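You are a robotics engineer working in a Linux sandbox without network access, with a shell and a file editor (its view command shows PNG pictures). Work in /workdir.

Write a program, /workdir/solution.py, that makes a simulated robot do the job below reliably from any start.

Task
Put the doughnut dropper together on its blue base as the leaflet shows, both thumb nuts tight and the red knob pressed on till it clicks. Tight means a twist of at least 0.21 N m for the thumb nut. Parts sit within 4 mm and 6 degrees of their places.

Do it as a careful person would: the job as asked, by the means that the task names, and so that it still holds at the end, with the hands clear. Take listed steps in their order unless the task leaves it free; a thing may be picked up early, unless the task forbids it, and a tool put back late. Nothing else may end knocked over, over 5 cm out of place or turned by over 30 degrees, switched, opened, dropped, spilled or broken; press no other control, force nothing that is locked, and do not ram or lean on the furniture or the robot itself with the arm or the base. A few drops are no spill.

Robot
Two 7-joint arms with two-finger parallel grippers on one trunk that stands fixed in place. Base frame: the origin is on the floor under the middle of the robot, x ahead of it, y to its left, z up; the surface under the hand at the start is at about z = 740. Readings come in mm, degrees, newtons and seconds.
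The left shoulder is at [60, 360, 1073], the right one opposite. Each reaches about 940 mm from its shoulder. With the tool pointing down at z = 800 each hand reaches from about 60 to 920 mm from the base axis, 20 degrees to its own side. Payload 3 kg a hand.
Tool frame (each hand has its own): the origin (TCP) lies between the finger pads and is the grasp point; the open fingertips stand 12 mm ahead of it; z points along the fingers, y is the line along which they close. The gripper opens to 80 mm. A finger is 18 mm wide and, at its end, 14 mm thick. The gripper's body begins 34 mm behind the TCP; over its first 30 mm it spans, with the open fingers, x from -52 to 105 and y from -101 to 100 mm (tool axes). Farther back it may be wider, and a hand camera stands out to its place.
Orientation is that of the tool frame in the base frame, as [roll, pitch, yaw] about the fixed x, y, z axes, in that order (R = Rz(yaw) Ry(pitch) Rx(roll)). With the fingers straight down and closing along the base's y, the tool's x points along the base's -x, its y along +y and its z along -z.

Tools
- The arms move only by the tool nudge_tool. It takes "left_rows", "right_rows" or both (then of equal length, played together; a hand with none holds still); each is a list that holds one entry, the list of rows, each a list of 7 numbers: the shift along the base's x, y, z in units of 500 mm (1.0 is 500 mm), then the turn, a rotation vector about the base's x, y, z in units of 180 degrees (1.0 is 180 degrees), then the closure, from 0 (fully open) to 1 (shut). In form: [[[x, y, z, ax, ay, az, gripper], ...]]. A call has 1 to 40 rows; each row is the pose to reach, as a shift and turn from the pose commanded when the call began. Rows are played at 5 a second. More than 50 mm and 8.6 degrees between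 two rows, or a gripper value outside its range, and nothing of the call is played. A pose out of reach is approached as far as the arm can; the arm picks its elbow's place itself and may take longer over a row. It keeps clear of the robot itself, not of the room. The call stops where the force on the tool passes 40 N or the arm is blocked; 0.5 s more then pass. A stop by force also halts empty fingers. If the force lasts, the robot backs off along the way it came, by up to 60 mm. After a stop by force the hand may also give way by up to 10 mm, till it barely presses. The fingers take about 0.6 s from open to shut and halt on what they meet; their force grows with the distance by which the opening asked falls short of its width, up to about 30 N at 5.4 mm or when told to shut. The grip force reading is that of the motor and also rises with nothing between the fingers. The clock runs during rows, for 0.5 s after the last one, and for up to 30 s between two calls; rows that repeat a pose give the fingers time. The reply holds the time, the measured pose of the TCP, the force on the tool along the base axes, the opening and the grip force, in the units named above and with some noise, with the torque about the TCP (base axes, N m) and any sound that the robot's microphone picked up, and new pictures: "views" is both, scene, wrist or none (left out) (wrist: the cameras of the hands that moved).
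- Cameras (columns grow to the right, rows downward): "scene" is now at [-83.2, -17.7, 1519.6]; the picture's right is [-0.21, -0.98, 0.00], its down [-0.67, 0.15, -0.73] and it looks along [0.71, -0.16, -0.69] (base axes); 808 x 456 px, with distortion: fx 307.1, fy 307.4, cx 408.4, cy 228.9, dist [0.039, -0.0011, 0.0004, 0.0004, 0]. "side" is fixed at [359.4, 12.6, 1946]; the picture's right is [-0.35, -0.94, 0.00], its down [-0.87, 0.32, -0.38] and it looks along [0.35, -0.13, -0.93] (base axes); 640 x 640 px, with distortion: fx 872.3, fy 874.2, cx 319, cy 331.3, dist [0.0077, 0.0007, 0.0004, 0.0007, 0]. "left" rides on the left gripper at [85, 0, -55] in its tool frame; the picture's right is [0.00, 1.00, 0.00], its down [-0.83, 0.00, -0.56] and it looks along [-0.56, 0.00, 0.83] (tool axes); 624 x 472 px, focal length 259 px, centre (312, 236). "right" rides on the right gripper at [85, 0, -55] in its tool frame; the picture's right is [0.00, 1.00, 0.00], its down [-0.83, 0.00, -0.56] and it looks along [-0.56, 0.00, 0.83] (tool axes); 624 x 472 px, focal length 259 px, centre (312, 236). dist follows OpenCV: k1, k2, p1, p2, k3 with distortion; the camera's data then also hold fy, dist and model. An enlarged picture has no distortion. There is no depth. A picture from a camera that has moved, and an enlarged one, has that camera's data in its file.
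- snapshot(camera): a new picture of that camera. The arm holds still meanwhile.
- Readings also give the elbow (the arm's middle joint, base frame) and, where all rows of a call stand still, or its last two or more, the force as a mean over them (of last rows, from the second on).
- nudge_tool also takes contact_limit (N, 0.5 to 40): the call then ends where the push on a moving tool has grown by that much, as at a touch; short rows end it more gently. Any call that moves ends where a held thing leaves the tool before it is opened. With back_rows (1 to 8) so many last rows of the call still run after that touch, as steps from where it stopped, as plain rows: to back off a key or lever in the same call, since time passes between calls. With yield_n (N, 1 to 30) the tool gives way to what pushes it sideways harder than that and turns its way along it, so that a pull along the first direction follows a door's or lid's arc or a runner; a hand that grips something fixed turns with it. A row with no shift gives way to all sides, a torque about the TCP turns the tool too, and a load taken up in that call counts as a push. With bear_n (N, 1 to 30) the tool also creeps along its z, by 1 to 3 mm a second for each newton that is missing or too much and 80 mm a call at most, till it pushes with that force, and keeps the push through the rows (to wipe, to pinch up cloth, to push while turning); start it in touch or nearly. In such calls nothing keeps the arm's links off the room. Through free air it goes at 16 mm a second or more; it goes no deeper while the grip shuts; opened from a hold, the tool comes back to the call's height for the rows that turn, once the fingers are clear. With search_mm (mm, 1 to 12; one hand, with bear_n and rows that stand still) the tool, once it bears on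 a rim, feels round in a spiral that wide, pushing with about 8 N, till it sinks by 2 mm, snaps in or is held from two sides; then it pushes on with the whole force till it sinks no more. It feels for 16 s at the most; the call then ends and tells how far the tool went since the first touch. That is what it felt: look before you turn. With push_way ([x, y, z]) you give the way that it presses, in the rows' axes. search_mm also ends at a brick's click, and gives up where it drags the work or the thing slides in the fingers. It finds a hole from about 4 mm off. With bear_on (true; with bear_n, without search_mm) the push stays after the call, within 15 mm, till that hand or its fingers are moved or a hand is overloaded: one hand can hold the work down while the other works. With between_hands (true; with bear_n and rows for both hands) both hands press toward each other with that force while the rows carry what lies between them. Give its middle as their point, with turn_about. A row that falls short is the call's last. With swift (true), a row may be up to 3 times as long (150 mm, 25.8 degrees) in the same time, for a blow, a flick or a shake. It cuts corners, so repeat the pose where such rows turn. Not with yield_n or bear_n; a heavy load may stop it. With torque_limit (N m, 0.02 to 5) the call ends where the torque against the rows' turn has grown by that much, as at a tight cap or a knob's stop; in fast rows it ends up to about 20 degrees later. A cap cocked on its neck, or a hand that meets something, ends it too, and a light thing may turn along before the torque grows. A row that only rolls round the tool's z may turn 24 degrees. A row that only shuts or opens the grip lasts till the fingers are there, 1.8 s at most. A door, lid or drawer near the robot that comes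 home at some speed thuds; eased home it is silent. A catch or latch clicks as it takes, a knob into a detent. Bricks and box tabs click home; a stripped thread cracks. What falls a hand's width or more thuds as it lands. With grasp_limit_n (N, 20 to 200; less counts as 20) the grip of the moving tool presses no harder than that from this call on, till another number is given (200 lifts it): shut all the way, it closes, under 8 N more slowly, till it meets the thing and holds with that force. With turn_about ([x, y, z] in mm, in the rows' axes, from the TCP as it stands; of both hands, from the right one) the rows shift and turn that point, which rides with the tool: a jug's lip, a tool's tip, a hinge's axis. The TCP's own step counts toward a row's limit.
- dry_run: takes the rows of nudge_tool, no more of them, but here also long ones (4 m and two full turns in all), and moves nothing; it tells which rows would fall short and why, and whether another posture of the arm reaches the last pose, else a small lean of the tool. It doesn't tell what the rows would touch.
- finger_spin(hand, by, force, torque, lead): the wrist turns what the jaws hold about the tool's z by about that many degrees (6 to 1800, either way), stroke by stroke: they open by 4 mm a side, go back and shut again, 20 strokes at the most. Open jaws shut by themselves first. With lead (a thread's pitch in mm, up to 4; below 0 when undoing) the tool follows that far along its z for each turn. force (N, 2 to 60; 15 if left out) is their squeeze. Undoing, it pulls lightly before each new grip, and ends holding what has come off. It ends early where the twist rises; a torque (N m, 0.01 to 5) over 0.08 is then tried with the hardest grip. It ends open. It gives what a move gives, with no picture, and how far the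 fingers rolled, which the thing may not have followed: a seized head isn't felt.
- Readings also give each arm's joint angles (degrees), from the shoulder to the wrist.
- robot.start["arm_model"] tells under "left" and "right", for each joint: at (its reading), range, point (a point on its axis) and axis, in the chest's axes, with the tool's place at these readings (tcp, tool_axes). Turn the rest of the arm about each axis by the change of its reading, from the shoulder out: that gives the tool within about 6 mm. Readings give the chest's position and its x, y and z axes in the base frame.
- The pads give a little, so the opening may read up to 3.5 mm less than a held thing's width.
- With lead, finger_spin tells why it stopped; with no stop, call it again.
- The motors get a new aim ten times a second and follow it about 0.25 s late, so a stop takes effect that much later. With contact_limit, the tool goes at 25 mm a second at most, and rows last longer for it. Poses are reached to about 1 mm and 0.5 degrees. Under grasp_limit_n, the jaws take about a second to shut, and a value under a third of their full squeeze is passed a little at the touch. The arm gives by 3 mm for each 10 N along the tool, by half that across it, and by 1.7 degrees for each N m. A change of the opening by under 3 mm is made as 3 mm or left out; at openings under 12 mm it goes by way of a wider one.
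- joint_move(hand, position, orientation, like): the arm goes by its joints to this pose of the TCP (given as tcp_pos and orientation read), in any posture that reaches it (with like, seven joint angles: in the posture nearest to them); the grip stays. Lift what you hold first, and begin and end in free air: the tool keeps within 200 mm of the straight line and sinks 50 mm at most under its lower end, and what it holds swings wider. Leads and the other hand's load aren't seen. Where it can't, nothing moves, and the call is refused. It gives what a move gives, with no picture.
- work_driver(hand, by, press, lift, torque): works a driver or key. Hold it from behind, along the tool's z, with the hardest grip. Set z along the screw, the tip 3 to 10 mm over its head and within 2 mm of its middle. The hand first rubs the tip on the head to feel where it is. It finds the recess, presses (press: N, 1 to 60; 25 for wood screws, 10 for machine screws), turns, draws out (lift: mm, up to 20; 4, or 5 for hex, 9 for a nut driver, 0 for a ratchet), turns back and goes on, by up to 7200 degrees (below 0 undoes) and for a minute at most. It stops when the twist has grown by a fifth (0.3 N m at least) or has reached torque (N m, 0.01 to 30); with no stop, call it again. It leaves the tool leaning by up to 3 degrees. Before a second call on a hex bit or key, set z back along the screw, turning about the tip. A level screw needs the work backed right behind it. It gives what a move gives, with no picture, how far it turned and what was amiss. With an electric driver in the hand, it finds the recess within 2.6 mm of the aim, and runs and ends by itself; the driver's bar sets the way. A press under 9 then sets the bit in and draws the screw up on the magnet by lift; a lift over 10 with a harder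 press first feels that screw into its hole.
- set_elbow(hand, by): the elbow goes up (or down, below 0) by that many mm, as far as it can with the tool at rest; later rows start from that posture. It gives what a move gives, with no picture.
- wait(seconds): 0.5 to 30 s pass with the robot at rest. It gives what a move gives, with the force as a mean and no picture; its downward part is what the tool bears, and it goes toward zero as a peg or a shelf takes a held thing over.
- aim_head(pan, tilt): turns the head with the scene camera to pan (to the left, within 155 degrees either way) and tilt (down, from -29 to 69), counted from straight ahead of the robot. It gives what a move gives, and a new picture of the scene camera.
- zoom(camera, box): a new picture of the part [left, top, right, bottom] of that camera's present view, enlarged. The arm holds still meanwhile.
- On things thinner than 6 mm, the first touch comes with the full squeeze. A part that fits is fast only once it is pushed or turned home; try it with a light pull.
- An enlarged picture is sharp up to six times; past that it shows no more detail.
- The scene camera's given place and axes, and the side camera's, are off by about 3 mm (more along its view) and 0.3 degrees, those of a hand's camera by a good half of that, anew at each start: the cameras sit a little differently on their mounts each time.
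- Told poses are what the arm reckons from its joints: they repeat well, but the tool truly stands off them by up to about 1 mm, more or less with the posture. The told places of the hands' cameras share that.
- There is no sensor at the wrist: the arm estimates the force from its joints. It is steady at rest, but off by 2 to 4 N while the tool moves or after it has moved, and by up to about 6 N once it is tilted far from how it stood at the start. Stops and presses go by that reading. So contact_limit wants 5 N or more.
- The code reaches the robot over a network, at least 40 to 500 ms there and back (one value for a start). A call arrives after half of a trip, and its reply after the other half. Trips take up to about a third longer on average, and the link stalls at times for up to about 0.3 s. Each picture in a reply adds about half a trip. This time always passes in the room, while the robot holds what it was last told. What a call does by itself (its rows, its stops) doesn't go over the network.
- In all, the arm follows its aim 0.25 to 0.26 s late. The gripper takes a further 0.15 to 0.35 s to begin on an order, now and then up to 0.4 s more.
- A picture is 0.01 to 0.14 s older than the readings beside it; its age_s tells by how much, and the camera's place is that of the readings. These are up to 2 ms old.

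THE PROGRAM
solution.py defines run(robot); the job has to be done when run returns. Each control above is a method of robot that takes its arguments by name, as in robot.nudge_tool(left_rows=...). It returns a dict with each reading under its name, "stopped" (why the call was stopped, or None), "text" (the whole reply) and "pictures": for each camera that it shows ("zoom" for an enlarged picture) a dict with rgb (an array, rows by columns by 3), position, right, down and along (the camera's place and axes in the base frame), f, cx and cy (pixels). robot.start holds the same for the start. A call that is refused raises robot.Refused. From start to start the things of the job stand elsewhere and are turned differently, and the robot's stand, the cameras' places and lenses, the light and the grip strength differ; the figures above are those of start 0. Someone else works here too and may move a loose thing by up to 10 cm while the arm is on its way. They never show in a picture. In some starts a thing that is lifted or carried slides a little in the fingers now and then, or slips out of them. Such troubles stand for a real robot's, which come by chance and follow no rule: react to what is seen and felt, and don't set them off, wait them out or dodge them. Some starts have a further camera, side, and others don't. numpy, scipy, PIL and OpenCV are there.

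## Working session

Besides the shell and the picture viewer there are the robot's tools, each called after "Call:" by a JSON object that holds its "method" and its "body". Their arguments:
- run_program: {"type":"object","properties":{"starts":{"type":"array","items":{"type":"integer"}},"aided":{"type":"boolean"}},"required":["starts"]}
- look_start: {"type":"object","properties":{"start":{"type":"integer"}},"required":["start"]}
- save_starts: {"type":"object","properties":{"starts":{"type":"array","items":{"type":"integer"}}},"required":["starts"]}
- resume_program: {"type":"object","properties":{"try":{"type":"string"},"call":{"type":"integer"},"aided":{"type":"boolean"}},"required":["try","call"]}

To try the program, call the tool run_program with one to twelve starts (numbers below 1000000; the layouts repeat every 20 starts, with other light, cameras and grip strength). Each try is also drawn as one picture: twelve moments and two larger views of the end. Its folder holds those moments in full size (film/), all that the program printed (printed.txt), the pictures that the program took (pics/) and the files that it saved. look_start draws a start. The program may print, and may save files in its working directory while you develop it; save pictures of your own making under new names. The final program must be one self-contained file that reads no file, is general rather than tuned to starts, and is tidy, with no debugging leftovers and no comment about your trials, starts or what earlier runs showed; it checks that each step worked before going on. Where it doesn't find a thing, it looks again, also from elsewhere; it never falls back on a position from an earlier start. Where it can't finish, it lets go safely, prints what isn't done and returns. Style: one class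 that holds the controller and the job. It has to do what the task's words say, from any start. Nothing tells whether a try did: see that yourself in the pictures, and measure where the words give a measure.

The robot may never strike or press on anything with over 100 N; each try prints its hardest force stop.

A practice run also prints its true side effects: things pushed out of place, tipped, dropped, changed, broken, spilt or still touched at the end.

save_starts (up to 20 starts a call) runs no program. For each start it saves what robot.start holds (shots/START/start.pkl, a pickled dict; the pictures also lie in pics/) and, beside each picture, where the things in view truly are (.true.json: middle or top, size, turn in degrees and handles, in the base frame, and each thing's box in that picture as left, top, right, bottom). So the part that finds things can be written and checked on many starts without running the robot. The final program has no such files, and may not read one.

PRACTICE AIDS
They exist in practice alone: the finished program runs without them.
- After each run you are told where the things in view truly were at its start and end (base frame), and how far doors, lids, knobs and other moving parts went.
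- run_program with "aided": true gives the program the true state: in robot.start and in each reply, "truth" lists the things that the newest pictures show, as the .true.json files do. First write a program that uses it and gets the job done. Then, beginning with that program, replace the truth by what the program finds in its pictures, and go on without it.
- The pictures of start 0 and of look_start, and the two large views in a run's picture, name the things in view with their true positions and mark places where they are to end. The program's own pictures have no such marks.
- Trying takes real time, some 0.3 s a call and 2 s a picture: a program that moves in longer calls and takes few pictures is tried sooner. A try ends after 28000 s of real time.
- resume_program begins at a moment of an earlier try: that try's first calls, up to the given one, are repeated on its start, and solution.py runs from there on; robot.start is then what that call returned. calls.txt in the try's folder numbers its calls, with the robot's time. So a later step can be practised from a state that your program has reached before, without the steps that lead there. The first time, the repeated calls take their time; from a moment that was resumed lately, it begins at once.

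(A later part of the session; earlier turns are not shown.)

```bash
cd /workdir; cat src/e_job.py
```

```text
# ------------------------------------------------------------------------------------------ job

ATTEMPTS = 8
READY = 590, 90, 0    # high poses of a hand
PARKED = 380, 0, 90
SEEN = 0.45           # support from which a thing counts as seen
HOVER = 35            # height over its entry at which a part is lined up with its seat
LET_FALL = 20         # greatest height from which a part is let go over a free spot
STAGE_COST = 3        # how awkward it is to put a part down on the way; a tool that leans by 30 degrees counts 1
SEAT_WEIGHT = 1.5     # awkwardness counts so much more at a part's seat
TWISTS = [0.3] * 5 + [0.27] * 2 + [0.25] * 2   # N m asked of the wrist in turn; 0.21 counts as tight
PATCH = model(block((-130, 130), (-130, 130), (3, 4)), gap=20)   # what one look covers in a search


class Assembler:
    """Controls the robot and does the job. Whatever goes wrong in a task raises RuntimeError.

    Each part is either lost, loose at a known pose, held, or a rider of the base."""

    def __init__(self, robot):
        self.robot = robot
        self.readings = dict(robot.start)
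        self.cameras = dict(robot.start["pictures"])
        self.arms = {hand: arm_model(robot.start, hand) for hand in HANDS}
        self.mounts = {hand: CAMERA_MOUNT for hand in HANDS}
        self.closure = {hand: 0.0 for hand in HANDS}
        self.head_error = np.zeros(3)
        self.table = TABLE_HEIGHT
        self.board = thing(BOARD, None)
        self.base = thing(BASE, None)
        self.lost = [thing(step.shape, None) for step in LEAFLET]
        self.loose = []
        self.holders = []
        self.held = None
        self.failed_grips = []
        self.routes = {}
        self.clicked = False

    # ---- the robot

    def call(self, control, **arguments):
        try:
            reply = getattr(self.robot, control)(**arguments)
        except self.robot.Refused as refusal:
            raise RuntimeError(f"{control} was refused: {refusal}") from refusal
        self.readings.update(reply)
        self.clicked |= "snap" in reply["text"] or "click" in reply["text"]
        return reply

    def tool(self, hand):
        pose = shift(*self.readings[hand + "_tcp_pos"])
        pose[:3, :3] = Rotation.from_euler("xyz", self.readings[hand + "_orientation"], degrees=True).as_matrix()
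        return pose

    def opening(self, hand):
        return self.readings[hand + "_opening"]

    def holding(self, hand):
        return self.held is not None and self.held.hand == hand

    def elbow_sticks_out(self, hand):
        """Whether the elbow has swung outward, to near the zone's border."""
        return (self.readings[hand + "_joint angles"][2] > -SWIVEL
                and self.overreach(np.array([self.readings[hand + "_elbow"]]), 120).any())

    def move(self, hand, poses, pace=30, settle=2, **options):
        """Moves the tool through the poses, pace mm to a row. Tells whether a touch ended the move."""
        path = [self.tool(hand)]
        for goal in poses:
            start = path[-1]
            way, vector = goal[:3, 3] - start[:3, 3], turn_between(start, goal)
            count = int(max(length(way) / pace, length(vector) / 8)) + 1
            path += [shift(*way * share) @ turned(start, vector * share, start[:3, 3])
                     for share in np.arange(1, count + 1) / count]
        path += path[-1:] * settle
        size = 10 if length(np.array([turn_between(path[0], pose) for pose in path])).max() > 60 else 40
        for first in range(0, len(path) - 1, size):
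            origin = path[first]
            rows = [np.r_[(pose - origin)[:3, 3] / 500, turn_between(origin, pose) / 180, self.closure[hand]].tolist()
                    for pose in path[first + 1:first + 1 + size]]
            stopped = self.call("nudge_tool", **{hand + "_rows": [rows]}, **options)["stopped"]
            if self.holding(hand) and (self.opening(hand) < 1 or "left the tool" in str(stopped)):
                part, self.held = moved(self.held.part, self.tool(hand) @ self.held.pose), None
                self.lose(part)
                raise RuntimeError("it slipped out of the fingers")
            if stopped and options:
                return True
            if stopped:
                raise RuntimeError(f"the arm was {stopped}")
            if not options and self.elbow_sticks_out(hand):
                self.call("set_elbow", hand=hand, by=100)
        if not options and length((self.tool(hand) - path[-1])[:3, 3]) > 8:
            raise RuntimeError("the arm fell short")
        return False

    def set_fingers(self, hand, opening):
        self.closure[hand] = 1 - min(opening, 80) / 80
        self.move(hand, [])

    def go_exactly(self, hand, goal):
        for _ in range(3):
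            self.move(hand, [goal], pace=12)
            if length((self.tool(hand) - goal)[:2, 3]) < 0.35:
                break

    def feel(self, hand, goal, near, limit=7):
        """Goes gently toward the goal, and tells whether it came that near. An earlier touch is tried again."""
        for attempt in range(4):
            before = self.tool(hand)
            touched = self.move(hand, [goal], pace=5, settle=0, contact_limit=limit)
            if not touched or length((self.tool(hand) - goal)[:3, 3]) < near:
                return True
            if attempt and length((self.tool(hand) - before)[:3, 3]) < 1:
                break
        return False

    def picture(self, camera, points):
        """A view from a camera, enlarged to the part that shows the points."""
        told = self.cameras[camera]
        size = np.array(told["rgb"].shape[1::-1])
        pose = camera_pose(told) if camera == "scene" else self.tool(camera) @ self.mounts[camera]
        whole = Record(camera=pose, f=told["f"], centre=np.array([told["cx"], told["cy"]]))
        pixels = np.clip(project(whole, points), 0, size)
        half = size / 2 * np.clip((np.ptp(pixels, axis=0) / size).max(), 1 / 6, 1)
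        middle = np.clip((pixels.min(0) + pixels.max(0)) / 2, half, size - half)
        box = np.round(np.r_[middle - half, middle + half]).astype(int).tolist()
        zoom = self.call("zoom", camera=camera, box=box)["pictures"]["zoom"]
        if camera == "scene":
            return make_view(zoom, shift(*-self.head_error) @ camera_pose(zoom))
        enlarged = np.eye(4)
        enlarged[:3, :3] = camera_pose(zoom)[:3, :3] @ CAMERA_MOUNT[:3, :3].T
        enlarged[:3, 3] = self.tool(camera)[:3, 3]
        blockers = [thing(fingers(self.opening(camera)), self.tool(camera))]
        if self.holding(camera):
            blockers.append(thing(self.held.part.shape, self.tool(camera) @ self.held.pose))
        return make_view(zoom, enlarged @ self.mounts[camera], blockers)

    def picture_of(self, camera, item, margin):
        points = np.vstack([carry(piece.pose, piece.shape.dots) for piece in pieces([item])])
        return self.picture(camera, (points[::4, None] + margin * np.r_[np.eye(3), -np.eye(3)]).reshape(-1, 3))

    def calibrate(self, hand):
        """Finds how the camera sits on the hand, from where it sees the finger pads, till a new look agrees."""
        self.set_fingers(hand, 80)
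        pads = thing(pad_edges(self.opening(hand)), self.tool(hand))
        axes, dots = pads.pose[:3, :3], pads.shape.dots
        boxes = [carry(pads.pose, box_around(dots[dots[:, 1] * side > 0], 8)) for side in (-1, 1)]
        for _ in range(4):
            views = [self.picture(hand, box) for box in boxes]
            for view in views:
                view.blockers = []
            poses = track(pads, views, [], lattice(*[spread(8.4, 0.7)] * 3) @ axes.T, 0.7)
            pose, support = best_fit(pads, poses, views, [], [1.5] * 3 + [0.12] * 3,
                                     reach=1, axes=axes, pivot=views[0].camera[:3, 3])
            if support > SEEN:
                self.mounts[hand] = np.linalg.inv(pose) @ pads.pose @ self.mounts[hand]
                if length((pose - pads.pose)[:3, 3]) < 1:
                    return
        raise RuntimeError(f"the {hand} camera doesn't show its finger pads clearly")

    # ---- getting about

    def scene(self, *but):
        """The things whose places are known."""
        return [item for item in without([self.base, *self.loose, *self.holders], *but) if item.pose is not None]

    def terrain(self, *but):
        return height_map(self.scene(*but), self.board if self.board.pose is not None else None, self.table)

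    def zone(self):
        """The hands keep to the space over the board and before the shoulders; walls may stand beyond."""
        points = np.vstack([arm.points[0] + [[-400, -130, 0], [800, 130, 0]] for arm in self.arms.values()])
        if self.board.pose is not None:
            points[:, 0] = np.minimum(points[:, 0], 0)
            points = np.vstack([points, box_around(carry(self.board.pose, BOARD.skin), 38)])
        return points[:, :2].min(0), points[:, :2].max(0)

    def overreach(self, points, margin=0):
        """The level shifts that bring each set of points into the zone."""
        low, high = self.zone()
        return (np.maximum(low + margin - points[..., :2].min(-2), 0)
                + np.minimum(high - margin - points[..., :2].max(-2), 0))

    def bulk(self, hand):
        """Points on all that moves with the tool."""
        widest = max(self.opening(hand), 80 * (1 - self.closure[hand]))
        load = [carry(self.held.pose, self.held.part.shape.dots)] if self.holding(hand) else []
        return np.vstack([BODY.skin, fingers(widest).skin, *load])

    def headroom(self, hand, poses, terrain):
        """How far the tool must rise from each pose to be well clear of everything."""
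        return np.maximum(lift_needed(terrain, carry(poses, self.bulk(hand)), 12) + 15, 0)

    def allowed(self, hand, poses):
        """The poses, drawn into the zone and into reach."""
        poses = poses.copy()
        poses[:, :2, 3] += self.overreach(carry(poses, self.bulk(hand)))
        return within_reach(self.arms[hand], poses)

    def travel(self, hand, goal):
        """Takes the tool to the goal: straight up, over whatever is in the way, and straight down."""
        arm, terrain = self.arms[hand], self.terrain()
        ends = np.array([self.tool(hand), goal])
        joints = posture(arm, ends).joints
        count = int(max(length((ends[1] - ends[0])[:3, 3]) / 28, abs(joints[1] - joints[0]).max() / 7)) + 2
        path = forward(arm, np.linspace(*joints, count))[0]
        path[[0, -1]] = ends
        path[:, :3, 3] = np.linspace(*ends[:, :3, 3], count)
        for _ in range(3):
            heights = path[:, 2, 3] + self.headroom(hand, path, terrain)
            heights[1:-1] = np.max([heights[:-2], heights[1:-1], heights[2:]], 0)
            path[:, 2, 3] = np.minimum(np.maximum.accumulate(heights), np.maximum.accumulate(heights[::-1])[::-1])
            path = self.allowed(hand, path)
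        corners = [pose for pose in (path[0],) if pose[2, 3] > ends[0, 2, 3] + 5] * 2
        self.move(hand, [*corners, *path[1:], *[path[-1], goal] * bool(length((path[-1] - goal)[:3, 3]) > 0.1)])

    def travel_over(self, hand, pose, spare=0):
        """Takes the tool as near to a pose as it can come while it is well clear of everything, with mm to spare."""
        pose = raised(pose, self.headroom(hand, pose, self.terrain()) + spare)
        self.travel(hand, self.allowed(hand, pose[None])[0])

    def high_pose(self, hand, ahead, inward, yaw):
        """A pose high over the table, ahead and inward of the shoulder, with the camera turned outward by yaw."""
        x, y, _ = self.arms[hand].points[0]
        return shift(x + ahead, y - inward * np.sign(y), self.table + 400) @ turn(z=-yaw * np.sign(y)) @ DOWN

    def swing(self, hand, goal, swivel):
        """Goes by the joints to a high pose, since rows would leave the elbow's place to chance."""
        try:
            if not self.is_parked(hand):
                self.travel(hand, self.high_pose(hand, *READY))
        except RuntimeError:
            if lift_needed(self.terrain(), carry(self.tool(hand), self.bulk(hand)), 100) > -60:
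                raise
        stopped = self.call("joint_move", hand=hand, position=goal[:3, 3].tolist(),
                            orientation=Rotation.from_matrix(goal[:3, :3]).as_euler("xyz", degrees=True).tolist(),
                            like=posture(self.arms[hand], goal[None], swivel).joints[0].tolist())["stopped"]
        if stopped:
            raise RuntimeError(f"the arm was {stopped}")

    def is_parked(self, hand):
        return length((self.tool(hand) - self.high_pose(hand, *PARKED))[:3, 3]) < 30

    def park(self, hand):
        """Takes a hand out of the way and out of the head's view of the board."""
        if not self.is_parked(hand):
            self.swing(hand, self.high_pose(hand, *PARKED), 0)

    def use(self, hand):
        """Makes room for a hand to work, and turns its elbow in."""
        self.park(*without(HANDS, hand))
        if self.readings[hand + "_joint angles"][2] > SWIVEL / 3:
            self.swing(hand, self.high_pose(hand, *READY), SWIVEL)

    def stand_over(self, hand, grip, distance=65):
        """Brings the open hand to where its camera has a good view of what it would grip at that tool pose."""
        self.use(hand)
        self.closure[hand] = 0.0
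        self.travel_over(hand, grip @ shift(z=-distance))

    def stand_to_see(self, item, hands, distance, earlier=()):
        """Brings one of the hands to a clear view of a thing, unlike the earlier views. Tells which, if any."""
        target, terrain = middle_of(item), self.terrain()
        points = carry(item.pose, item.shape.dots[:60])
        turns = [turn(z=yaw) @ turn(y=lean) @ DOWN for yaw in range(0, 360, 30) for lean in (20, 0, -20)]
        aim = shift(*-carry(CAMERA_MOUNT, UP * distance))
        poses = np.array([shift(*target) @ pose @ aim for pose in turns])
        best = Record(cost=np.inf, hand=None)
        for hand in hands:
            lifts = self.headroom(hand, poses, terrain)
            trials = raised(poses, lifts)
            arm = posture(self.arms[hand], trials)
            eyes = carry(trials, CAMERA_MOUNT[:3, 3])
            costs = arm.strain + lifts / 100 + tilt(trials @ DOWN) / 100 + 0.3 * (hand != hands[0])
            costs += length(self.overreach(carry(trials, BODY.skin))) + length(self.overreach(arm.line, 60))
            for view in earlier:
                costs += 3 * np.maximum(1 - length(eyes - view.camera[:3, 3]) / (0.8 * distance), 0)
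            for index in np.flatnonzero((arm.short < 1) & (costs < 5)):
                cost = costs[index] + 4 * hidden(points, eyes[index], self.scene(item)).mean()
                if cost < best.cost:
                    best = Record(cost=cost, hand=hand, pose=trials[index])
        if best.hand:
            self.use(best.hand)
            self.closure[best.hand] = 0.0
            self.travel(best.hand, best.pose)
        return best.hand
< truncated lines 289-709 >
...    self.stand_over(hand, plan.start @ plan.grip.pose)
            pose = self.refind(part, self.picture_of(hand, part, 22), 16)
            if pose is None:
                self.lose(part)
                raise RuntimeError("it isn't where it was")
            part.pose = pose
            plan = self.plan(part, step)
            if plan.hand == hand:
                break
        hand, grip = plan.hand, plan.grip
        self.use(hand)
        try:
            self.reach_for(hand, plan.start @ grip.pose, grip.opening)
            self.set_fingers(hand, 0)
            if not -4.5 < self.opening(hand) - grip.width < 2.5 or self.opening(hand) < 1:
                self.let_go(hand, grip.opening)
                raise RuntimeError("the fingers didn't close on it as they should")
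        except RuntimeError:
            self.failed_grips.append(plan.start @ grip.pose)
            self.lose(part)
            raise
        inside = np.linalg.inv(self.tool(hand)) @ plan.start
        inside[1, 3] = np.linalg.inv(grip.pose)[1, 3]
        self.held = Record(hand=hand, part=part, pose=inside, opening=grip.opening)
        self.loose, self.clicked = without(self.loose, part), False
        if 35 < tilt(part.pose) < 145:
            self.draw_out()
        for _ in range(5):
            self.move(hand, [shift(z=45) @ self.tool(hand)], pace=15, settle=0)
            if self.follow_held() < 8:
                break

    def draw_out(self):
        """Draws the held part sideways, by the least way, from under whatever stands over it."""
        hand, terrain = self.held.hand, self.terrain()
        points = carry(self.tool(hand), self.bulk(hand))
        if lift_needed(terrain, points, 0) > 25:
            shifts = lattice(spread(100, 10), spread(100, 10), [4])
            clear = shifts[lift_needed(terrain, points + shifts[:, None], 5) < 15]
            if len(clear):
                self.feel(hand, shift(*clear[length(clear).argmin()]) @ self.tool(hand), 3, limit=12)

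    def reach_for(self, hand, goal, opening):
        """Brings the open fingers gently around what they are to grip."""
        self.closure[hand] = 1 - opening / 80
        near = goal @ BACK
        self.travel(hand, shift(z=self.headroom(hand, near, self.terrain())) @ near)
        if not (self.feel(hand, near, 2) and self.feel(hand, goal, 2.5)):
            self.move(hand, [self.tool(hand) @ BACK], pace=12)
            raise RuntimeError("something is in the hand's way")

    def let_go(self, hand, opening):
        """Opens the fingers and draws them back; what they held lies loose from then on."""
        if self.holding(hand):
            self.note(self.held.part, self.tool(hand) @ self.held.pose)
            self.held = None
        self.set_fingers(hand, opening)
        self.move(hand, [self.tool(hand) @ BACK], pace=12, settle=0)

    def tool_for(self, pose):
        """The tool's pose that puts the held part at a pose."""
        return pose @ np.linalg.inv(self.held.pose)

    def bring(self, step):
        """Carries the held part to over its next place, and plans anew if it turns in the fingers on the way.

        To a seat it goes low over the free ground before the base, not high over the other parts."""
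        for _ in range(4):
            plan = self.plan(self.held.part, step)
            hand, goal = plan.hand, self.tool_for(shift(z=25) @ plan.end)
            if plan.final:
                goal = self.tool_for(raised(plan.end, step.entry + HOVER - step.height - plan.lift))
            if plan.final and length((goal - self.tool(hand))[:2, 3]) > 100:
                berth = 85 + length(step.shape.skin[:, :2]).max()
                self.travel_over(hand, shift(*-berth * self.base.pose[:3, 0] - 300 * UP) @ goal, 20)
            self.travel(hand, goal)
            if self.follow_held() < 8:
                return plan
        raise RuntimeError("it keeps turning in the fingers")

    def set_down(self, pose):
        """Lowers the held part onto a free spot, and looks how it has come to rest."""
        hand, part = self.held.hand, self.held.part
        self.feel(hand, self.tool_for(shift(z=-1) @ pose), 5, limit=6)
        self.move(hand, [shift(z=2) @ self.tool(hand)], settle=0)
        self.let_go(hand, self.held.opening)
        if not self.inspect(part, self.fallen(part, pose)):
            raise RuntimeError("it didn't stay where it was put")

    def line_up(self, step):
        """Measures the held part and its seat from close by."""
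        hand = self.held.hand
        if step.shape is BRIDGE:
            over = self.tool(hand)
            self.move(hand, [over @ shift(y=45)], pace=15)
            self.follow_base(hand)
            self.move(hand, [over], pace=15)
        else:
            self.follow_base(hand)
        if step.host is PLUNGER:
            self.follow_rider(hand, self.rider(PLUNGER))
        if step.y or step.host is PLUNGER:
            mouth = carry(self.seat_pose(step), UP * (step.entry - step.height))
            view = self.picture(hand, box_around(mouth[None], 14))
            freedom = 0.7, 0.7, 0.2, 0, 0, 0
            self.base.pose = fit(self.base, [view], self.scene(self.base), freedom, reach=1, pivot=mouth)[0]
        self.follow_held()

    def insert(self, step, plan):
        """Lowers the held part into its seat and looks how it sits."""
        hand, part = self.held.hand, self.held.part
        spin = np.linalg.inv(raised(self.seat_pose(step), plan.lift)) @ plan.end

        def tool_at(height, x=0.0, y=0.0):
            return self.tool_for(shift(x, y, height - step.height) @ self.seat_pose(step) @ spin)

        for aside in 1.2 * np.array([(0, 0), (0, 0), (1, 0), (-1, 0), (0, 1), (0, -1)]):
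            self.line_up(step)
            self.go_exactly(hand, tool_at(step.entry + 4, *aside))
            depth = step.height + (plan.lift or -3)
            if self.feel(hand, tool_at(depth, *aside), 8 if step.shape is KNOB else 5.5):
                break
            self.move(hand, [shift(z=(tool_at(step.entry + HOVER) - self.tool(hand))[2, 3]) @ self.tool(hand)], pace=15)
        else:
            if step.host and step.host is self.base.riders[-1].shape:
                self.disown()
            raise RuntimeError("it doesn't go into its place")
        self.let_go(hand, min(self.held.opening, self.opening(hand) + 14))
        part.pose = self.seat_pose(step) @ spin
        self.stand_over(hand, self.tool(hand), 45)
        pose = self.refit(hand, part, self.scene(part), (3, 3, 3))
        if pose is None or not self.sits(moved(part, pose), step):
            self.lose(part)
            raise RuntimeError("it doesn't seem to sit right")
        part.pose = pose

    def approach(self, rider, grip, play=(5, 5, 0.9)):
        """Measures a mounted part from over a grip on it. Returns the hand, and the tool's pose for that grip."""
        def upright():
            return self.base.pose @ shift(*rider.pose[:3, 3])

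        ways = self.ways(rider.shape, upright(), self.terrain(), [grip])
        if ways.costs.min() == np.inf:
            raise RuntimeError("no hand can get at it")
        row = ways.costs.argmin()
        hand, grip_pose = HANDS[row], np.linalg.inv(upright()) @ ways.poses[row, 0] @ grip.pose
        self.stand_over(hand, upright() @ grip_pose)
        self.follow_base(hand)
        if not self.follow_rider(hand, rider, play):
            raise RuntimeError("it isn't to be seen in its place")
        return hand, upright() @ grip_pose

    # ---- the job

    def prepare(self):
        for hand in HANDS:
            self.calibrate(hand)
        self.find_kit()
        self.find_lost()

    def build(self, count):
        """Mounts parts in the leaflet's order till there are so many on the base."""
        for step in LEAFLET[len(self.base.riders):count]:
            self.mount(step)

    def can_grip(self, part, *removed):
        return self.ways(part.shape, part.pose, self.terrain(part, *removed), part.shape.grips).costs.min() < np.inf

    def make_way(self, part):
        """Moves away a loose part that keeps the hands from this one."""
        others = without(self.loose, part)
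        others.sort(key=lambda other: length(middle_of(other) - middle_of(part)) - other.shape.radius)
        for count, other in enumerate(others[:4], 1):
            if self.can_grip(part, *others[:count]):
                self.take(other, None)
                self.set_down(self.bring(None).end)
                self.routes.clear()
                return
        raise RuntimeError("no hand can get at it")

    def mount(self, step):
        """Brings a part to its seat, by way of other places if need be, and makes it a rider of the base."""
        self.routes.clear()
        parts = sorted((part for part in self.loose if part.shape is step.shape),
                       key=lambda part: length(middle_of(part) - self.seat_pose(step)[:3, 3]))
        if not parts:
            raise RuntimeError("it hasn't been found")
        for _ in range(8):
            if self.adopt(step):
                return
            part = next(filter(self.can_grip, parts), None)
            if part is None:
                self.make_way(parts[0])
            else:
                self.take(part, step)
                plan = self.bring(step)
                if plan.final:
                    self.insert(step, plan)
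                else:
                    self.set_down(plan.end)
        raise RuntimeError("it can't be brought to its place")

    def spin(self, hand, **arguments):
        """Turns a nut on. Tells how far the fingers rolled, and whether the twist rose to what was asked."""
        reply = self.call("finger_spin", hand=hand, lead=THREAD_PITCH, **arguments)
        rolled = re.search(r"rolled: *-?([\d.]+)", reply["text"])
        return float(rolled[1]) if rolled else 0.0, "rose to the torque" in str(reply["stopped"])

    def tighten(self, step):
        """Runs the last nut down to the bridge, then turns it with the hardest grip till it has resisted thrice."""
        nut, resisted = self.base.riders[-1], 0
        for _ in range(6):
            nut.pose = shift(0, step.y, nut.pose[2, 3])
            hand, goal = self.approach(nut, NUT_TURNING, (0.9, 0.9, 4))
            self.reach_for(hand, goal, NUT_TURNING.opening)
            to_go = 360 * (nut.pose[2, 3] - NUT_SEATED) / THREAD_PITCH
            if to_go > 270:
                nut.pose[2, 3] -= THREAD_PITCH * self.spin(hand, by=min(to_go, 1800), torque=TWISTS[-1])[0] / 360
            for twist in TWISTS if to_go <= 270 else ():
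                if resisted < 3:
                    resisted += self.spin(hand, by=150, force=60, torque=twist)[1]
            self.let_go(hand, NUT_TURNING.opening)
            if resisted == 3:
                return
        raise RuntimeError("it doesn't get tight")

    def press(self):
        """Presses on the knob with the shut fingertips, harder each time, till it clicks."""
        self.build(len(LEAFLET))
        if self.clicked:
            return
        hand, goal = self.approach(self.rider(KNOB), KNOB_PRESSING)
        self.reach_for(hand, goal, 0)
        for limit in (16, 22, 28, 34):
            if not self.clicked:
                self.move(hand, [shift(z=-35) @ goal], pace=2, settle=0, contact_limit=limit)
                self.move(hand, [goal], pace=5, settle=0)
        if not self.clicked:
            raise RuntimeError("it didn't click")

    def straighten(self):
        """The plunger has play in the hopper. Brings it, by its knob, over the base's middle and along the bridge."""
        knob, plunger = self.rider(KNOB), self.rider(PLUNGER)
        for _ in range(5):
            knob.pose[2, 3] = LEAFLET[-1].height
            hand, goal = self.approach(knob, KNOB_TAKING)
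            if not self.follow_rider(hand, plunger):
                raise RuntimeError("it isn't to be seen in its place")
            skew = np.degrees(np.arctan(plunger.pose[1, 0] / plunger.pose[0, 0]))
            if length(knob.pose[:2, 3]) < 1.8 and abs(skew) < 2.5:
                return
            self.reach_for(hand, goal, KNOB_TAKING.opening)
            self.set_fingers(hand, 0)
            lean, tool = self.base.pose[:3, :2] @ knob.pose[:2, 3], self.tool(hand)
            self.move(hand, [shift(*-lean) @ turned(tool, -skew * UP, tool[:3, 3])], pace=1, contact_limit=12)
            knob.pose[:2, 3] = 0
            self.let_go(hand, KNOB_TAKING.opening)
        raise RuntimeError("it still leans")

    def tasks(self):
        yield "find the parts", self.prepare
        for count, step in enumerate(LEAFLET, 1):
            yield f"fit the {step.shape.name}", partial(self.build, count)
            if step.shape is NUT:
                yield "tighten the thumb nut", partial(self.tighten, step)
        yield "press the knob home", self.press
        yield "set the plunger straight", self.straighten
        yield "clear the hands", self.free_hands

    def free_hands(self):
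        """Puts down what is held, and takes both hands up and away."""
        for hand in HANDS:
            if not self.is_parked(hand):
                if not self.holding(hand) and self.opening(hand) > 1:
                    self.set_fingers(hand, self.opening(hand) + 14)
                rise = np.clip(self.headroom(hand, self.tool(hand), self.terrain()), 0, 150) + 30
                above = within_reach(self.arms[hand], shift(z=rise) @ self.tool(hand)[None])
                self.move(hand, above, pace=15, contact_limit=25)
        if self.held:
            hand, part = self.held.hand, self.held.part
            part.pose = self.tool(hand) @ self.held.pose
            try:
                spot = self.plan(part, None).end
                self.travel(hand, self.tool_for(shift(z=25) @ spot))
            except RuntimeError:
                if not self.held:
                    raise
                spot = self.fallen(part, self.tool(hand) @ self.held.pose)
            self.set_down(spot)
        for hand in HANDS:
            self.park(hand)

    def persist(self, name, task):
        """Does a task; after a trouble it frees the hands, looks at everything anew and begins again."""
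        for attempt in range(ATTEMPTS):
            try:
                if attempt:
                    self.free_hands()
                if attempt and task != self.prepare:
                    self.survey()
                task()
                return True
            except RuntimeError as trouble:
                print(f"Trouble in the task to {name}: {trouble}.")
        return False

    def run(self):
        tasks = list(self.tasks())
        while tasks and self.persist(*tasks[0]):
            del tasks[0]
        if tasks:
            with suppress(RuntimeError):
                self.free_hands()
        print("Not done: " + ", ".join(name for name, _ in tasks) if tasks else "The dropper is put together.")


def run(robot):
    Assembler(robot).run()
```

```bash
cd /workdir; sed -n 286,712p src/e_job.py
```

```text
            self.closure[best.hand] = 0.0
            self.travel(best.hand, best.pose)
        return best.hand

    def views_of(self, item, distance, margin):
        """Views of a thing from two sides, as far as the hands can get them."""
        views, hands = [], HANDS
        for _ in range(2):
            hand = self.stand_to_see(item, hands, distance, views)
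            if hand:
                views.append(self.picture_of(hand, item, margin))
                hands = [hand]
        return views

    # ---- finding things

    def note(self, part, pose):
        part.pose = pose
        self.lost, self.loose = without(self.lost, part), without(self.loose, part) + [part]

    def lose(self, part):
        """Counts a part as lost; it keeps its last pose as a hint."""
        self.lost, self.loose = without(self.lost, part) + [part], without(self.loose, part)

    def adopt(self, step):
        """Makes a rider of the loose part that sits in a seat; tells whether there is one."""
        for part in self.loose:
            if part.shape is step.shape and self.sits(part, step):
                self.loose = without(self.loose, part)
                self.base.riders.append(moved(part, np.linalg.inv(self.base.pose) @ part.pose))
                return True
        return False

    def disown(self):
        """Counts the last rider as a loose part again."""
        part = self.base.riders.pop()
        self.note(part, self.base.pose @ part.pose)

    def floor(self, places):
        """The places, each at the height of the table, the board or the base's plate under it."""
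        places = np.c_[places[:, :2], np.full(len(places), float(self.table))]
        for item, half, top in ((self.board, (160, 360), 0), (self.base, (55, 105), PLATE_TOP)):
            inside = (abs(carry(np.linalg.inv(item.pose), places)[:, :2]) < half).all(1)
            places[inside, 2] = item.pose[2, 3] + top
        return places

    def fallen(self, part, pose):
        """Where a part comes to when it falls straight down from a pose."""
        return shift(z=min(lift_needed(self.terrain(part), carry(pose, part.shape.dots), 1), 0)) @ pose

    def beyond_known(self, view, *but):
        """The view without the edges of the things whose places are known."""
        return explain(view, [self.board, *self.scene(*but)], self.scene(*but))

    def refind(self, item, view, span, rise=1.0):
        """The pose of a thing that has slid by up to span mm, or None if it isn't to be seen there."""
        step, others = max(1.0, 1.5 * pixel_size(view, middle_of(item))), self.scene(item)
        spin = 0 if item.shape.is_round and tilt(item.pose) < 5 else 6
        shifts = lattice(spread(span, step), spread(span, step), [0])
        poses = track(item, [view], others, shifts, step, spread(spin, 2)[:, None] * UP)
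        pose, support = best_fit(item, poses[:2], [view], others, [5, 5, rise, 0, 0, spin], reach=1.5 * step)
        return pose if support > SEEN else None

    def measure(self, item, views, span, step, turns, freedom):
        """The pose of a thing that lies within span mm and one of the turns, or None if the views don't show it.

        Of poses that fit alike, the one that accounts for more edges wins: a nut's hub tells which way up it is."""
        if not views:
            return None
        others = self.scene(item)
        poses = track(item, views, [], lattice(*[spread(span, step)] * 3), step, turns)
        overturned = [pose for pose in poses[6:] if pose[:3, 2] @ poses[0][:3, 2] < -0.9]
        fits = [fit(moved(item, pose), views, others, freedom, reach=1.5 * step) for pose in poses[:6] + overturned[:3]]
        pose = ranked((support ** 2 * sum(len(outline(moved(item, pose), view, count=4000)[0]) for view in views), pose)
                      for pose, support in fits)[0]
        pose = fit(moved(item, pose), views, others, freedom)[0]
        supports = [fit(moved(item, pose), [view], others, [0.7] * 3 + [0] * 3)[1] for view in views]
        return pose if np.mean(supports) > 1.15 * SEEN else None

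    def find_base(self):
        """Finds the base from the head, which turns to other sides if it must. Returns the view that shows it."""
        places = lattice(np.arange(350, 1050, 5.0), np.arange(-650, 650, 5.0), [self.table + BOARD_THICKNESS])
        pan, slope = self.readings["head pan, tilt"]
        for aim in (None, (0, 45), (pan - 35, slope), (pan + 35, slope)):
            if aim:
                self.cameras["scene"] = self.call("aim_head", pan=aim[0], tilt=aim[1])["pictures"]["scene"]
            view = self.picture("scene", box_around(places, 0))
            poses = search(self.base, view, places, 5, resting_poses(BASE, [0]))
            pose, support = best_fit(self.base, poses[:4], [view], [], [5, 5, 1, 0, 0, 4], reach=5)
            if support > SEEN:
                self.base.pose = pose
                return view
        raise RuntimeError("the blue base is nowhere to be seen")

    def measure_base(self):
        """Measures the base, height and all, with a hand."""
        views = self.views_of(self.base, 230, 30)
        pose = self.measure(self.base, views, 25, 2.5, spread(3, 1.5)[:, None] * UP, [5, 5, 5, 0, 0, 3])
        if pose is None:
            raise RuntimeError("the hand doesn't see the base where the head did")
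        self.base.pose = pose

    def board_view(self):
        for hand in HANDS:
            self.park(hand)
        return self.picture("scene", box_around(carry(self.board.pose, BOARD.skin), 50))

    def sighting(self, part, view, places, tilts):
        """The likeliest pose of a part that rests at one of the places, and its support.

        places(step) gives them at a spacing."""
        step = float(np.clip(part.shape.radius / 12, 3, 5))
        places, poses = places(step), resting_poses(part.shape, tilts)
        if part.shape is BRIDGE:
            poses += [shift(z=REST_HEIGHT) @ pose for pose in poses]
        poses = search(part, view, places[in_picture(view, places)], step, poses)
        spin = 0 if part.shape.is_round and not any(tilts) else 4
        return best_fit(part, poses[:6], [view], self.scene(), [5, 5, 1, 0, 0, spin], reach=3)

    def find_board(self, view):
        """Finds the board under the base. Its size in the view tells better than the base's how far away both are."""
        eye, foot = view.camera[:3, 3], self.base.pose[:3, 3]
        places = foot + lattice(spread(200, 7), spread(250, 7), [0])
        poses = search(self.board, view, places, 7, [turn(z=angle) for angle in spread(45, 1.5)])
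        pose, support = best_fit(self.board, poses[:3], [view], [self.base], [15, 15, 15, 0, 0, 4], reach=12)
        if support < SEEN:
            raise RuntimeError("the board can't be made out")
        self.board.pose = pose
        self.base.pose[:3, 3] = eye + (foot - eye) * (pose[2, 3] - eye[2]) / (foot[2] - eye[2])

    def find_kit(self):
        """Finds the base, the board and the parts that stand on it, and sets the head's view right by the base."""
        for hand in HANDS:
            self.park(hand)
        self.find_board(self.find_base())
        view = self.beyond_known(self.board_view())
        for part in sorted(self.lost, key=lambda part: -part.shape.radius):
            pose, support = self.sighting(part, view, self.places_on_board, [0])
            if support > SEEN:
                self.note(part, pose)
                holders = [thing(part.shape.holder, pose)] if part.shape.holder else []
                self.holders += holders
                view = explain(view, [part, *holders], self.scene())
        seen = self.base.pose
        self.measure_base()
        error = (seen - self.base.pose)[:3, 3]
        for item in [self.board, *self.scene(self.base)]:
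            item.pose = shift(*-error) @ item.pose
        self.head_error += error
        self.board.pose[2, 3] = self.base.pose[2, 3]
        self.table = self.base.pose[2, 3] - BOARD_THICKNESS

    def places_on_board(self, step):
        return self.floor(carry(self.board.pose, lattice(spread(180, step), spread(380, step), [0])))

    def places_around(self, spot, step):
        """Places near a spot: on the floor, and again on top of whatever stands there."""
        places = self.floor(spot + lattice(spread(170, step), spread(170, step), [0]))
        rises = lift_needed(self.terrain(), places[:, None], 2)
        return np.vstack([places, (places + rises[:, None] * UP)[rises > 8]])

    def leads(self, part):
        """Poses near which a lost part may be: under its last place, and wherever something like it is seen."""
        spots = list(carry(self.board.pose, lattice([-140, 140], [-320, 0, 320], [0])))
        if part.pose is not None:
            last = middle_of(part)
            spots = sorted([self.floor(last[None])[0], *spots], key=lambda spot: length((spot - last)[:2]))
            step = LEAFLET[len(self.base.riders)]
            in_line = step.shape is part.shape and length((self.seat_pose(step)[:3, 3] - last)[:2]) < 15
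            yield from [self.seat_pose(step)] * int(in_line) + [self.fallen(part, part.pose)]
        for spot, by_hand in [(spot, way) for group in (spots[:1], spots[1:]) for way in (0, 1) for spot in group]:
            patch = thing(PATCH, shift(*spot))
            for hand in () if by_hand else HANDS:
                self.park(hand)
            camera = self.stand_to_see(patch, HANDS, 340) if by_hand else "scene"
            if camera:
                view = self.beyond_known(self.picture_of(camera, patch, 40 + part.shape.radius))
                for tilts in filter(None, (part.shape.tilts, spot is spots[0] and part.shape.leans)):
                    pose, support = self.sighting(part, view, partial(self.places_around, spot), tilts)
                    if support > SEEN / 2:
                        yield pose

    def inspect(self, part, lead):
        """Tells from a close look whether a part lies near a pose, however it is turned, and notes where."""
        shape, hint = part.shape, part.pose
        self.note(part, lead)
        views = [self.beyond_known(view, part) for view in self.views_of(part, 150 + shape.radius, 30)]
        step = float(np.clip(shape.radius / 12, 2, 5))
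        angle = np.degrees(2.2 * step / shape.radius)
        if shape.is_round:
            turns = lattice(spread(180, angle), spread(180, angle), [0])
            turns = turns[length(turns) < (95 if shape.reversible else 181)]
        else:
            turns = lattice(spread(32, angle), spread(32, angle), spread(90 if 10 < tilt(lead) < 85 else 32, angle))
        pose = self.measure(part, views, 20 + step, step, turns @ lead[:3, :3].T, [5, 5, 5, 8, 8, 8])
        part.pose = hint if pose is None else pose
        if pose is None:
            self.lose(part)
        return pose is not None

    def survey(self):
        """Looks over the board, and searches for whatever isn't where it was. A part that only perches on top
        of the others may have been knocked off."""
        view, last = self.board_view(), LEAFLET[max(len(self.base.riders) - 1, 0)]
        doubtful = last.shape is HOPPER or (last.shape is KNOB and not self.clicked)
        if doubtful:
            self.disown()
        if self.refind(self.base, view, 4) is None:
            self.find_base()
            self.measure_base()
        for part in self.loose:
            if self.refind(part, view, 5) is None:
                self.lose(part)
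        if doubtful:
            self.adopt(last)
        self.find_lost()

    def find_lost(self):
        for part in self.lost:
            if not any(self.inspect(part, lead) for lead in self.leads(part)):
                print(f"The {part.shape.name} is nowhere to be seen.")

    def follow_base(self, hand):
        """Measures the base and what is built on it again, from where the hand is."""
        self.base.pose[2, 3] = self.board.pose[2, 3]
        pose = self.refind(self.base, self.picture_of(hand, self.base, 15), 10, rise=0.3)
        if pose is None:
            raise RuntimeError("the base isn't where it was")
        self.base.pose = pose

    def refit(self, hand, part, others, play):
        """The pose of a part on the base that may be off by play mm along each axis, or None if it isn't seen there."""
        view = self.picture_of(hand, part, 12)
        shifts = lattice(*[spread(span, 1) for span in play])
        poses = track(part, [view], others, shifts, 1, spread(0 if part.shape.is_round else 24, 2)[:, None] * UP)
        pose, support = best_fit(part, poses[:3], [view], others, [*np.divide(play, 3), 1, 1, 2])
        return pose if support > SEEN else None

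    def follow_rider(self, hand, rider, play=(5, 5, 0.9)):
        """Measures a mounted part again; tells whether it is seen."""
        others = [thing(BASE, self.base.pose, without(self.base.riders, rider)), *self.scene(self.base)]
        pose = self.refit(hand, moved(rider, self.base.pose @ rider.pose), others, play)
        if pose is not None:
            rider.pose = np.linalg.inv(self.base.pose) @ pose
        return pose is not None

    def follow_held(self):
        """Looks how the part now sits between the fingers, and tells by how many degrees it has turned there."""
        hand, part = self.held.hand, self.held.part
        tool = self.tool(hand)
        part.pose = tool @ self.held.pose
        axes, pivot, fits = tool[:3, :3], tool[:3, 3], []
        for swing, step, margin in ((16, 1, 12), (100, 2, 2 * part.shape.radius)):
            view = self.picture_of(hand, part, margin)
            del view.blockers[1:]
            shifts = lattice(spread(10 * step, step), spread(2, step), spread(10 * step, step)) @ axes.T
            angles = lattice(spread(swing, 2 * step), spread(0 if part.shape.is_round else 24, 3 * step))
            turns = [turn_between(np.eye(4), turn(*pitch * axes[:, 1]) @ turn(*spin * part.pose[:3, 2]))
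                     for pitch, spin in angles]
            poses = track(part, [view], self.scene(), shifts, step, turns, pivot)
            fits.append(best_fit(part, poses[:4], [view], self.scene(), [3, 0.7, 3, 2, 4, 2],
                                 reach=2.5 * step, axes=axes, pivot=pivot))
            if fits[0][1] > 1.35 * SEEN:
                break
        pose, support = max(fits, key=lambda result: result[1])
        if support < SEEN:
            raise RuntimeError("it can't be made out between the fingers")
        self.held.pose = np.linalg.inv(tool) @ pose
        return length(turn_between(part.pose, pose))

    # ---- choosing grips

    def room_for(self, tools, tips, own, terrain, slack):
        """How far each tool pose is best lifted, by slack mm at the most, and what its lack of room costs.

        tips holds the points of each pose's fingers, and own is the height map of the part that they grip."""
        body, tips = (np.stack([carry(tools, points), carry(tools @ BACK, points)]) for points in (BODY.skin, tips))

        def lift(body_margin, tip_margin, tip_gap):
            return np.maximum(lift_needed(terrain, body, body_margin) + body_margin - 2,
                              lift_needed(terrain, tips, tip_margin) + tip_gap).max(0)

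        roomy, tight, bare = lift(12, 6, 0.5), lift(5, 2, 0.5), lift(3, 0, -1.2)
        lifts = np.where(tight < slack, np.maximum(tight, 0), 0)
        costs = 0.7 * (roomy > lifts) + 4 * (tight > lifts) + (lifts > 0) * (1.5 + lifts / 12)
        costs[(bare > lifts) | self.overreach(body).any((0, 2))] = np.inf
        costs[np.maximum(lift_needed(own, body[1], 2), lift_needed(own, tips[1], 2)) >= 0] = np.inf
        return lifts, costs

    def arm_costs(self, hand, tools, rises, terrain):
        """How awkward it is for an arm to reach each of the tool poses and to rise from there."""
        low, high = (posture(self.arms[hand], poses) for poses in (tools, raised(tools, rises)))
        blocked = (lift_needed(terrain, low.line, 55) > -55) | self.overreach(low.line, 55).any(1)
        return np.where(blocked | (np.maximum(low.short, high.short) > 1), np.inf, np.maximum(low.strain, high.strain))

    def ways(self, shape, pose, terrain, grips, rise=45, slack=0):
        """For each hand (rows) and grip, the least awkward way of holding a part at a pose and rising from there.

        The part may be turned by its symmetries, and held up to slack mm higher. Gives costs, lifts and its poses."""
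        size = len(HANDS), len(grips)
        best = Record(costs=np.full(size, np.inf), lifts=np.zeros(size), poses=np.zeros((*size, 4, 4)))
        level = pose[:3, :3].T @ UP
        if shape.is_round and abs(level[2]) < 0.999:
            pose = pose @ turn(z=np.degrees(np.arctan2(level[1], level[0])))
        parts = pose @ shape.symmetries
        tools = parts @ np.array([grip.pose for grip in grips])[:, None]
        above = lift_needed(terrain, carry(tools, BODY_CORNERS), 0) < slack
        which, spin = np.nonzero(above & (tilt(tools @ DOWN) < 76))
        if not len(which):
            return best
        tools, tips = tools[which, spin], np.array([fingers(grip.opening).skin for grip in grips])[which]
        lifts, costs = self.room_for(tools, tips, height_map([thing(shape, pose)], None, 0), terrain, slack)
        costs += (tilt(tools @ DOWN) / 30) ** 2
        for failed in self.failed_grips:
            alike = (tools[:, :3, 2] @ failed[:3, 2] > 0.95) & (tools[:, :3, 0] @ failed[:3, 0] > 0.9)
            costs += 4 * (alike & (length((tools - failed)[:, :3, 3]) < 20))
        tools, which, spin, lifts, costs = (values[costs < np.inf] for values in (tools, which, spin, lifts, costs))
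        for row, hand in enumerate(HANDS if len(costs) else ()):
            totals = costs + self.arm_costs(hand, raised(tools, lifts), np.maximum(rise - lifts, 0), terrain)
            for k in np.argsort(-totals):
                best.costs[row, which[k]], best.lifts[row, which[k]] = totals[k], lifts[k]
                best.poses[row, which[k]] = raised(parts[spin[k]], lifts[k])
        return best

    def seat_pose(self, step):
        pose = self.base.pose @ shift(0, step.y, step.height)
        if step.host:
            host = self.rider(step.host)
            pose[:2, 3] = carry(self.base.pose @ host.pose, UP * host.shape.skin[:, 2].max())[:2]
        return pose

    def sits(self, part, step):
        """Whether a part's pose is that of its seat."""
        seats = self.seat_pose(step) @ part.shape.symmetries
        gap = middle_of(part) - carry(seats[0], part.shape.middle)
        axes = [2] if part.shape.is_round else [1, 2]
        agreement = (seats[:, :3, axes] * part.pose[:3, axes]).sum(1).min(1).max()
        return length(gap[:2]) < 3.3 and abs(gap[2]) < 3.5 and agreement > np.cos(np.radians(3.5))

    def rider(self, shape):
        return next(rider for rider in self.base.riders if rider.shape is shape)

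    def free_spots(self, part, count):
        """Roomy places on the board, or on the table just before it, that are near to both arms."""
        bare = height_map([], self.board, self.table)[0]
        taken = cv2.dilate((self.terrain(part)[0] > bare).astype(np.uint8), np.ones((5, 5), np.uint8))
        room = cv2.distanceTransform(1 - taken, cv2.DIST_L2, 3)
        width = part.shape.radius
        local = np.vstack([lattice(spread(150 - width, 15), spread(330 - width, 15), [0]),
                           lattice([-200 - width], spread(300, 15), [0])])
        places = carry(self.board.pose, local)
        far = np.max([length((places - arm.points[0])[:, :2]) for arm in self.arms.values()], 0)
        spare = room[map_cells(places)] - width
        merit = np.minimum(spare, 110) - 0.4 * np.maximum(far - 700, 0) - 25 * (local[:, 0] < -160)
        merit[spare < 20] = -np.inf
        spots = []
        while len(spots) < count and merit.max() > -np.inf:
            spots.append(places[merit.argmax()])
            merit[length(places - spots[-1]) < 90] = -np.inf
        return self.floor(np.array(spots).reshape(-1, 3))

    def ways_into(self, step, terrain, grips):
        return self.ways(step.shape, self.seat_pose(step), terrain, grips, step.entry - step.height + HOVER, step.slack)

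    def stages(self, part, step):
        """Ways for a part to rest on free spots, the best first, each with the cost of going on to its seat."""
        shape, terrain = part.shape, self.terrain(part)
        tilts = [angle for angle in shape.tilts if angle < 100 or not step]
        rests = resting_poses(shape, tilts, 0.8 * max(shape.radius, 30))
        poses = [shift(*spot) @ rest for spot in self.free_spots(part, 3) for rest in rests]
        values = np.array([tilt(pose) / 30 for pose in poses])
        if step and poses:
            ways = [self.ways(shape, pose, terrain, shape.grips, slack=LET_FALL) for pose in poses]
            puts = np.array([way.costs for way in ways])
            takes = np.where([way.lifts > 0 for way in ways], np.inf, puts + [grip.cost for grip in shape.grips])
            onward = SEAT_WEIGHT * self.ways_into(step, terrain, shape.grips).costs
            for _ in range(3):
                values = (takes + onward).min((1, 2)) + STAGE_COST
                onward = np.minimum(onward, (puts + values[:, None, None]).min(0))
        return [(values[k], poses[k]) for k in np.argsort(values)]

    def plan(self, part, step):
        """Chooses the hand and the grip that bring a part to its seat, or else to a better place to take it from.

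        A part that is held keeps its hand and grip. Without a step it is only to be put down."""
        shape, terrain = part.shape, self.terrain(part)
        if self.held:
            grips = [Record(pose=np.linalg.inv(self.held.pose), opening=self.held.opening)]
            takes = np.array([[0 if self.holding(hand) else np.inf] for hand in HANDS])
            starts = np.tile(part.pose, (len(HANDS), 1, 1, 1))
        else:
            ways = self.ways(shape, part.pose, terrain, shape.grips)
            usable = np.flatnonzero(ways.costs.min(0) < np.inf)
            if not len(usable):
                raise RuntimeError("no hand can get at it")
            grips, starts = [shape.grips[k] for k in usable], ways.poses[:, usable]
            takes = ways.costs[:, usable] + [grip.cost for grip in grips]

        def choice(ways, weight, value, final):
            totals = takes + weight * ways.costs + value
            index = np.unravel_index(totals.argmin(), totals.shape)
            return Record(cost=totals[index], hand=HANDS[index[0]], grip=grips[index[1]],
                          start=starts[index], end=ways.poses[index], lift=ways.lifts[index], final=final)

        best = choice(self.ways_into(step, terrain, grips), SEAT_WEIGHT, 0, True) if step else Record(cost=np.inf)
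        if best.cost > takes.min() + 2 * STAGE_COST:
            key = id(part), id(step)
            self.routes[key] = self.routes.get(key) or self.stages(part, step)
            for value, pose in self.routes[key]:
                if takes.min() + value < best.cost:
                    option = choice(self.ways(shape, pose, terrain, grips, slack=LET_FALL), 1, value, False)
                    best = min(best, option, key=lambda entry: entry.cost)
        if best.cost == np.inf:
            raise RuntimeError("no hand can bring it on from where it is")
        return best

    # ---- handling

    def take(self, part, step):
        """Looks at a part from close by and picks it up."""
        plan = self.plan(part, step)
        for _ in range(3):
            hand = plan.hand
            self.stand_over(hand, plan.start @ plan.grip.pose)
            pose = self.refind(part, self.picture_of(hand, part, 22), 16)
            if pose is None:
                self.lose(part)
```

```bash
cd /workdir; bash dig.sh 038_start126 | tail -60; cat dig.sh lg.sh
```

```text
== 038_start126
[43] INJ {'step': 0, 'at': 84}
[45] TROUBLE it slipped out of the fingers
[59] -> inspect False
[73] -> inspect True
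[155] INJ {'step': 2, 'at': 59, 'tilt': 30, 'up': 30}
[158] TROUBLE it slipped out of the fingers
[169] -> inspect False
[180] -> inspect True
[180] -> left STAGE tilt 90 cost 14.12 w 70 lift 0 
[186] -> left STAGE tilt 90 cost 14.15 w 70 lift 0 
[192] -> left STAGE tilt 90 cost 9.82 w lift 0 
[199] T spacer tube [578, -102, 750] tilt 90
[210] -> inspect True
[229] TROUBLE it slipped out of the fingers
[243] -> inspect True
[262] TROUBLE it slipped out of the fingers
[276] -> inspect True
[373] TROUBLE it slipped out of the fingers
[386] -> inspect True
[445] TROUBLE it slipped out of the fingers
[457] -> inspect True
[519] INJ {'step': 8, 'at': 519}
[521] TROUBLE it slipped out of the fingers
[533] -> inspect False
[663] TROUBLE it hasn't been found
[676] -> inspect False
[815] TROUBLE it hasn't been found
[826] -> inspect False
[963] TROUBLE it hasn't been found
[974] -> inspect False
[1107] TROUBLE it hasn't been found
[1120] -> inspect False
[1260] TROUBLE it hasn't been found
[1271] -> inspect False
[1404] TROUBLE it hasn't been found
[1415] -> inspect False
[1550] TROUBLE it hasn't been found
[1554] END real 9339
# usage: dig.sh RUN  -> digest
for d in /workdir/runs/$1*/; do echo "== $(basename $d)"; grep -E "INJECT|TRUTH moved|TROUBLE|STAGE|make_way|shove|-> inspect|END|CRASH" $d/out.txt | sed -E 's/ +/ /g; s/\[ /[/g; s/yaw\/lean.*//; s/ yaw -?[0-9.]+//; s/\.0([],])/\1/g; s/TRUTH moved/T/; s/INJECT drop/INJ/' | awk '{k=$0; sub(/^\[[0-9]+\] /,"",k); if(k!=p) print; p=k}' | cut -c1-110; done
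# usage: lg.sh run [from [to]] [all]
f=$(ls -d /workdir/runs/$1*/ | head -1)out.txt
awk -v a=${2:-0} -v b=${3:-99999} '{n=substr($1,2)+0; if($1!~/^\[/ || (n>=a&&n<=b)) print}' $f | if [ -z "$4" ]; then grep -vE "^\[[0-9]+\] +\. ((nudge_tool|joint_move) .*\] $)|^\[[0-9]+\] +(plan|follow_held|take|insert|bring|approach) "; else cat; fi | sed -E 's/ elb \[[^]]*\]//; s/ +/ /g; s/\[ /[/g' | cut -c1-200
```

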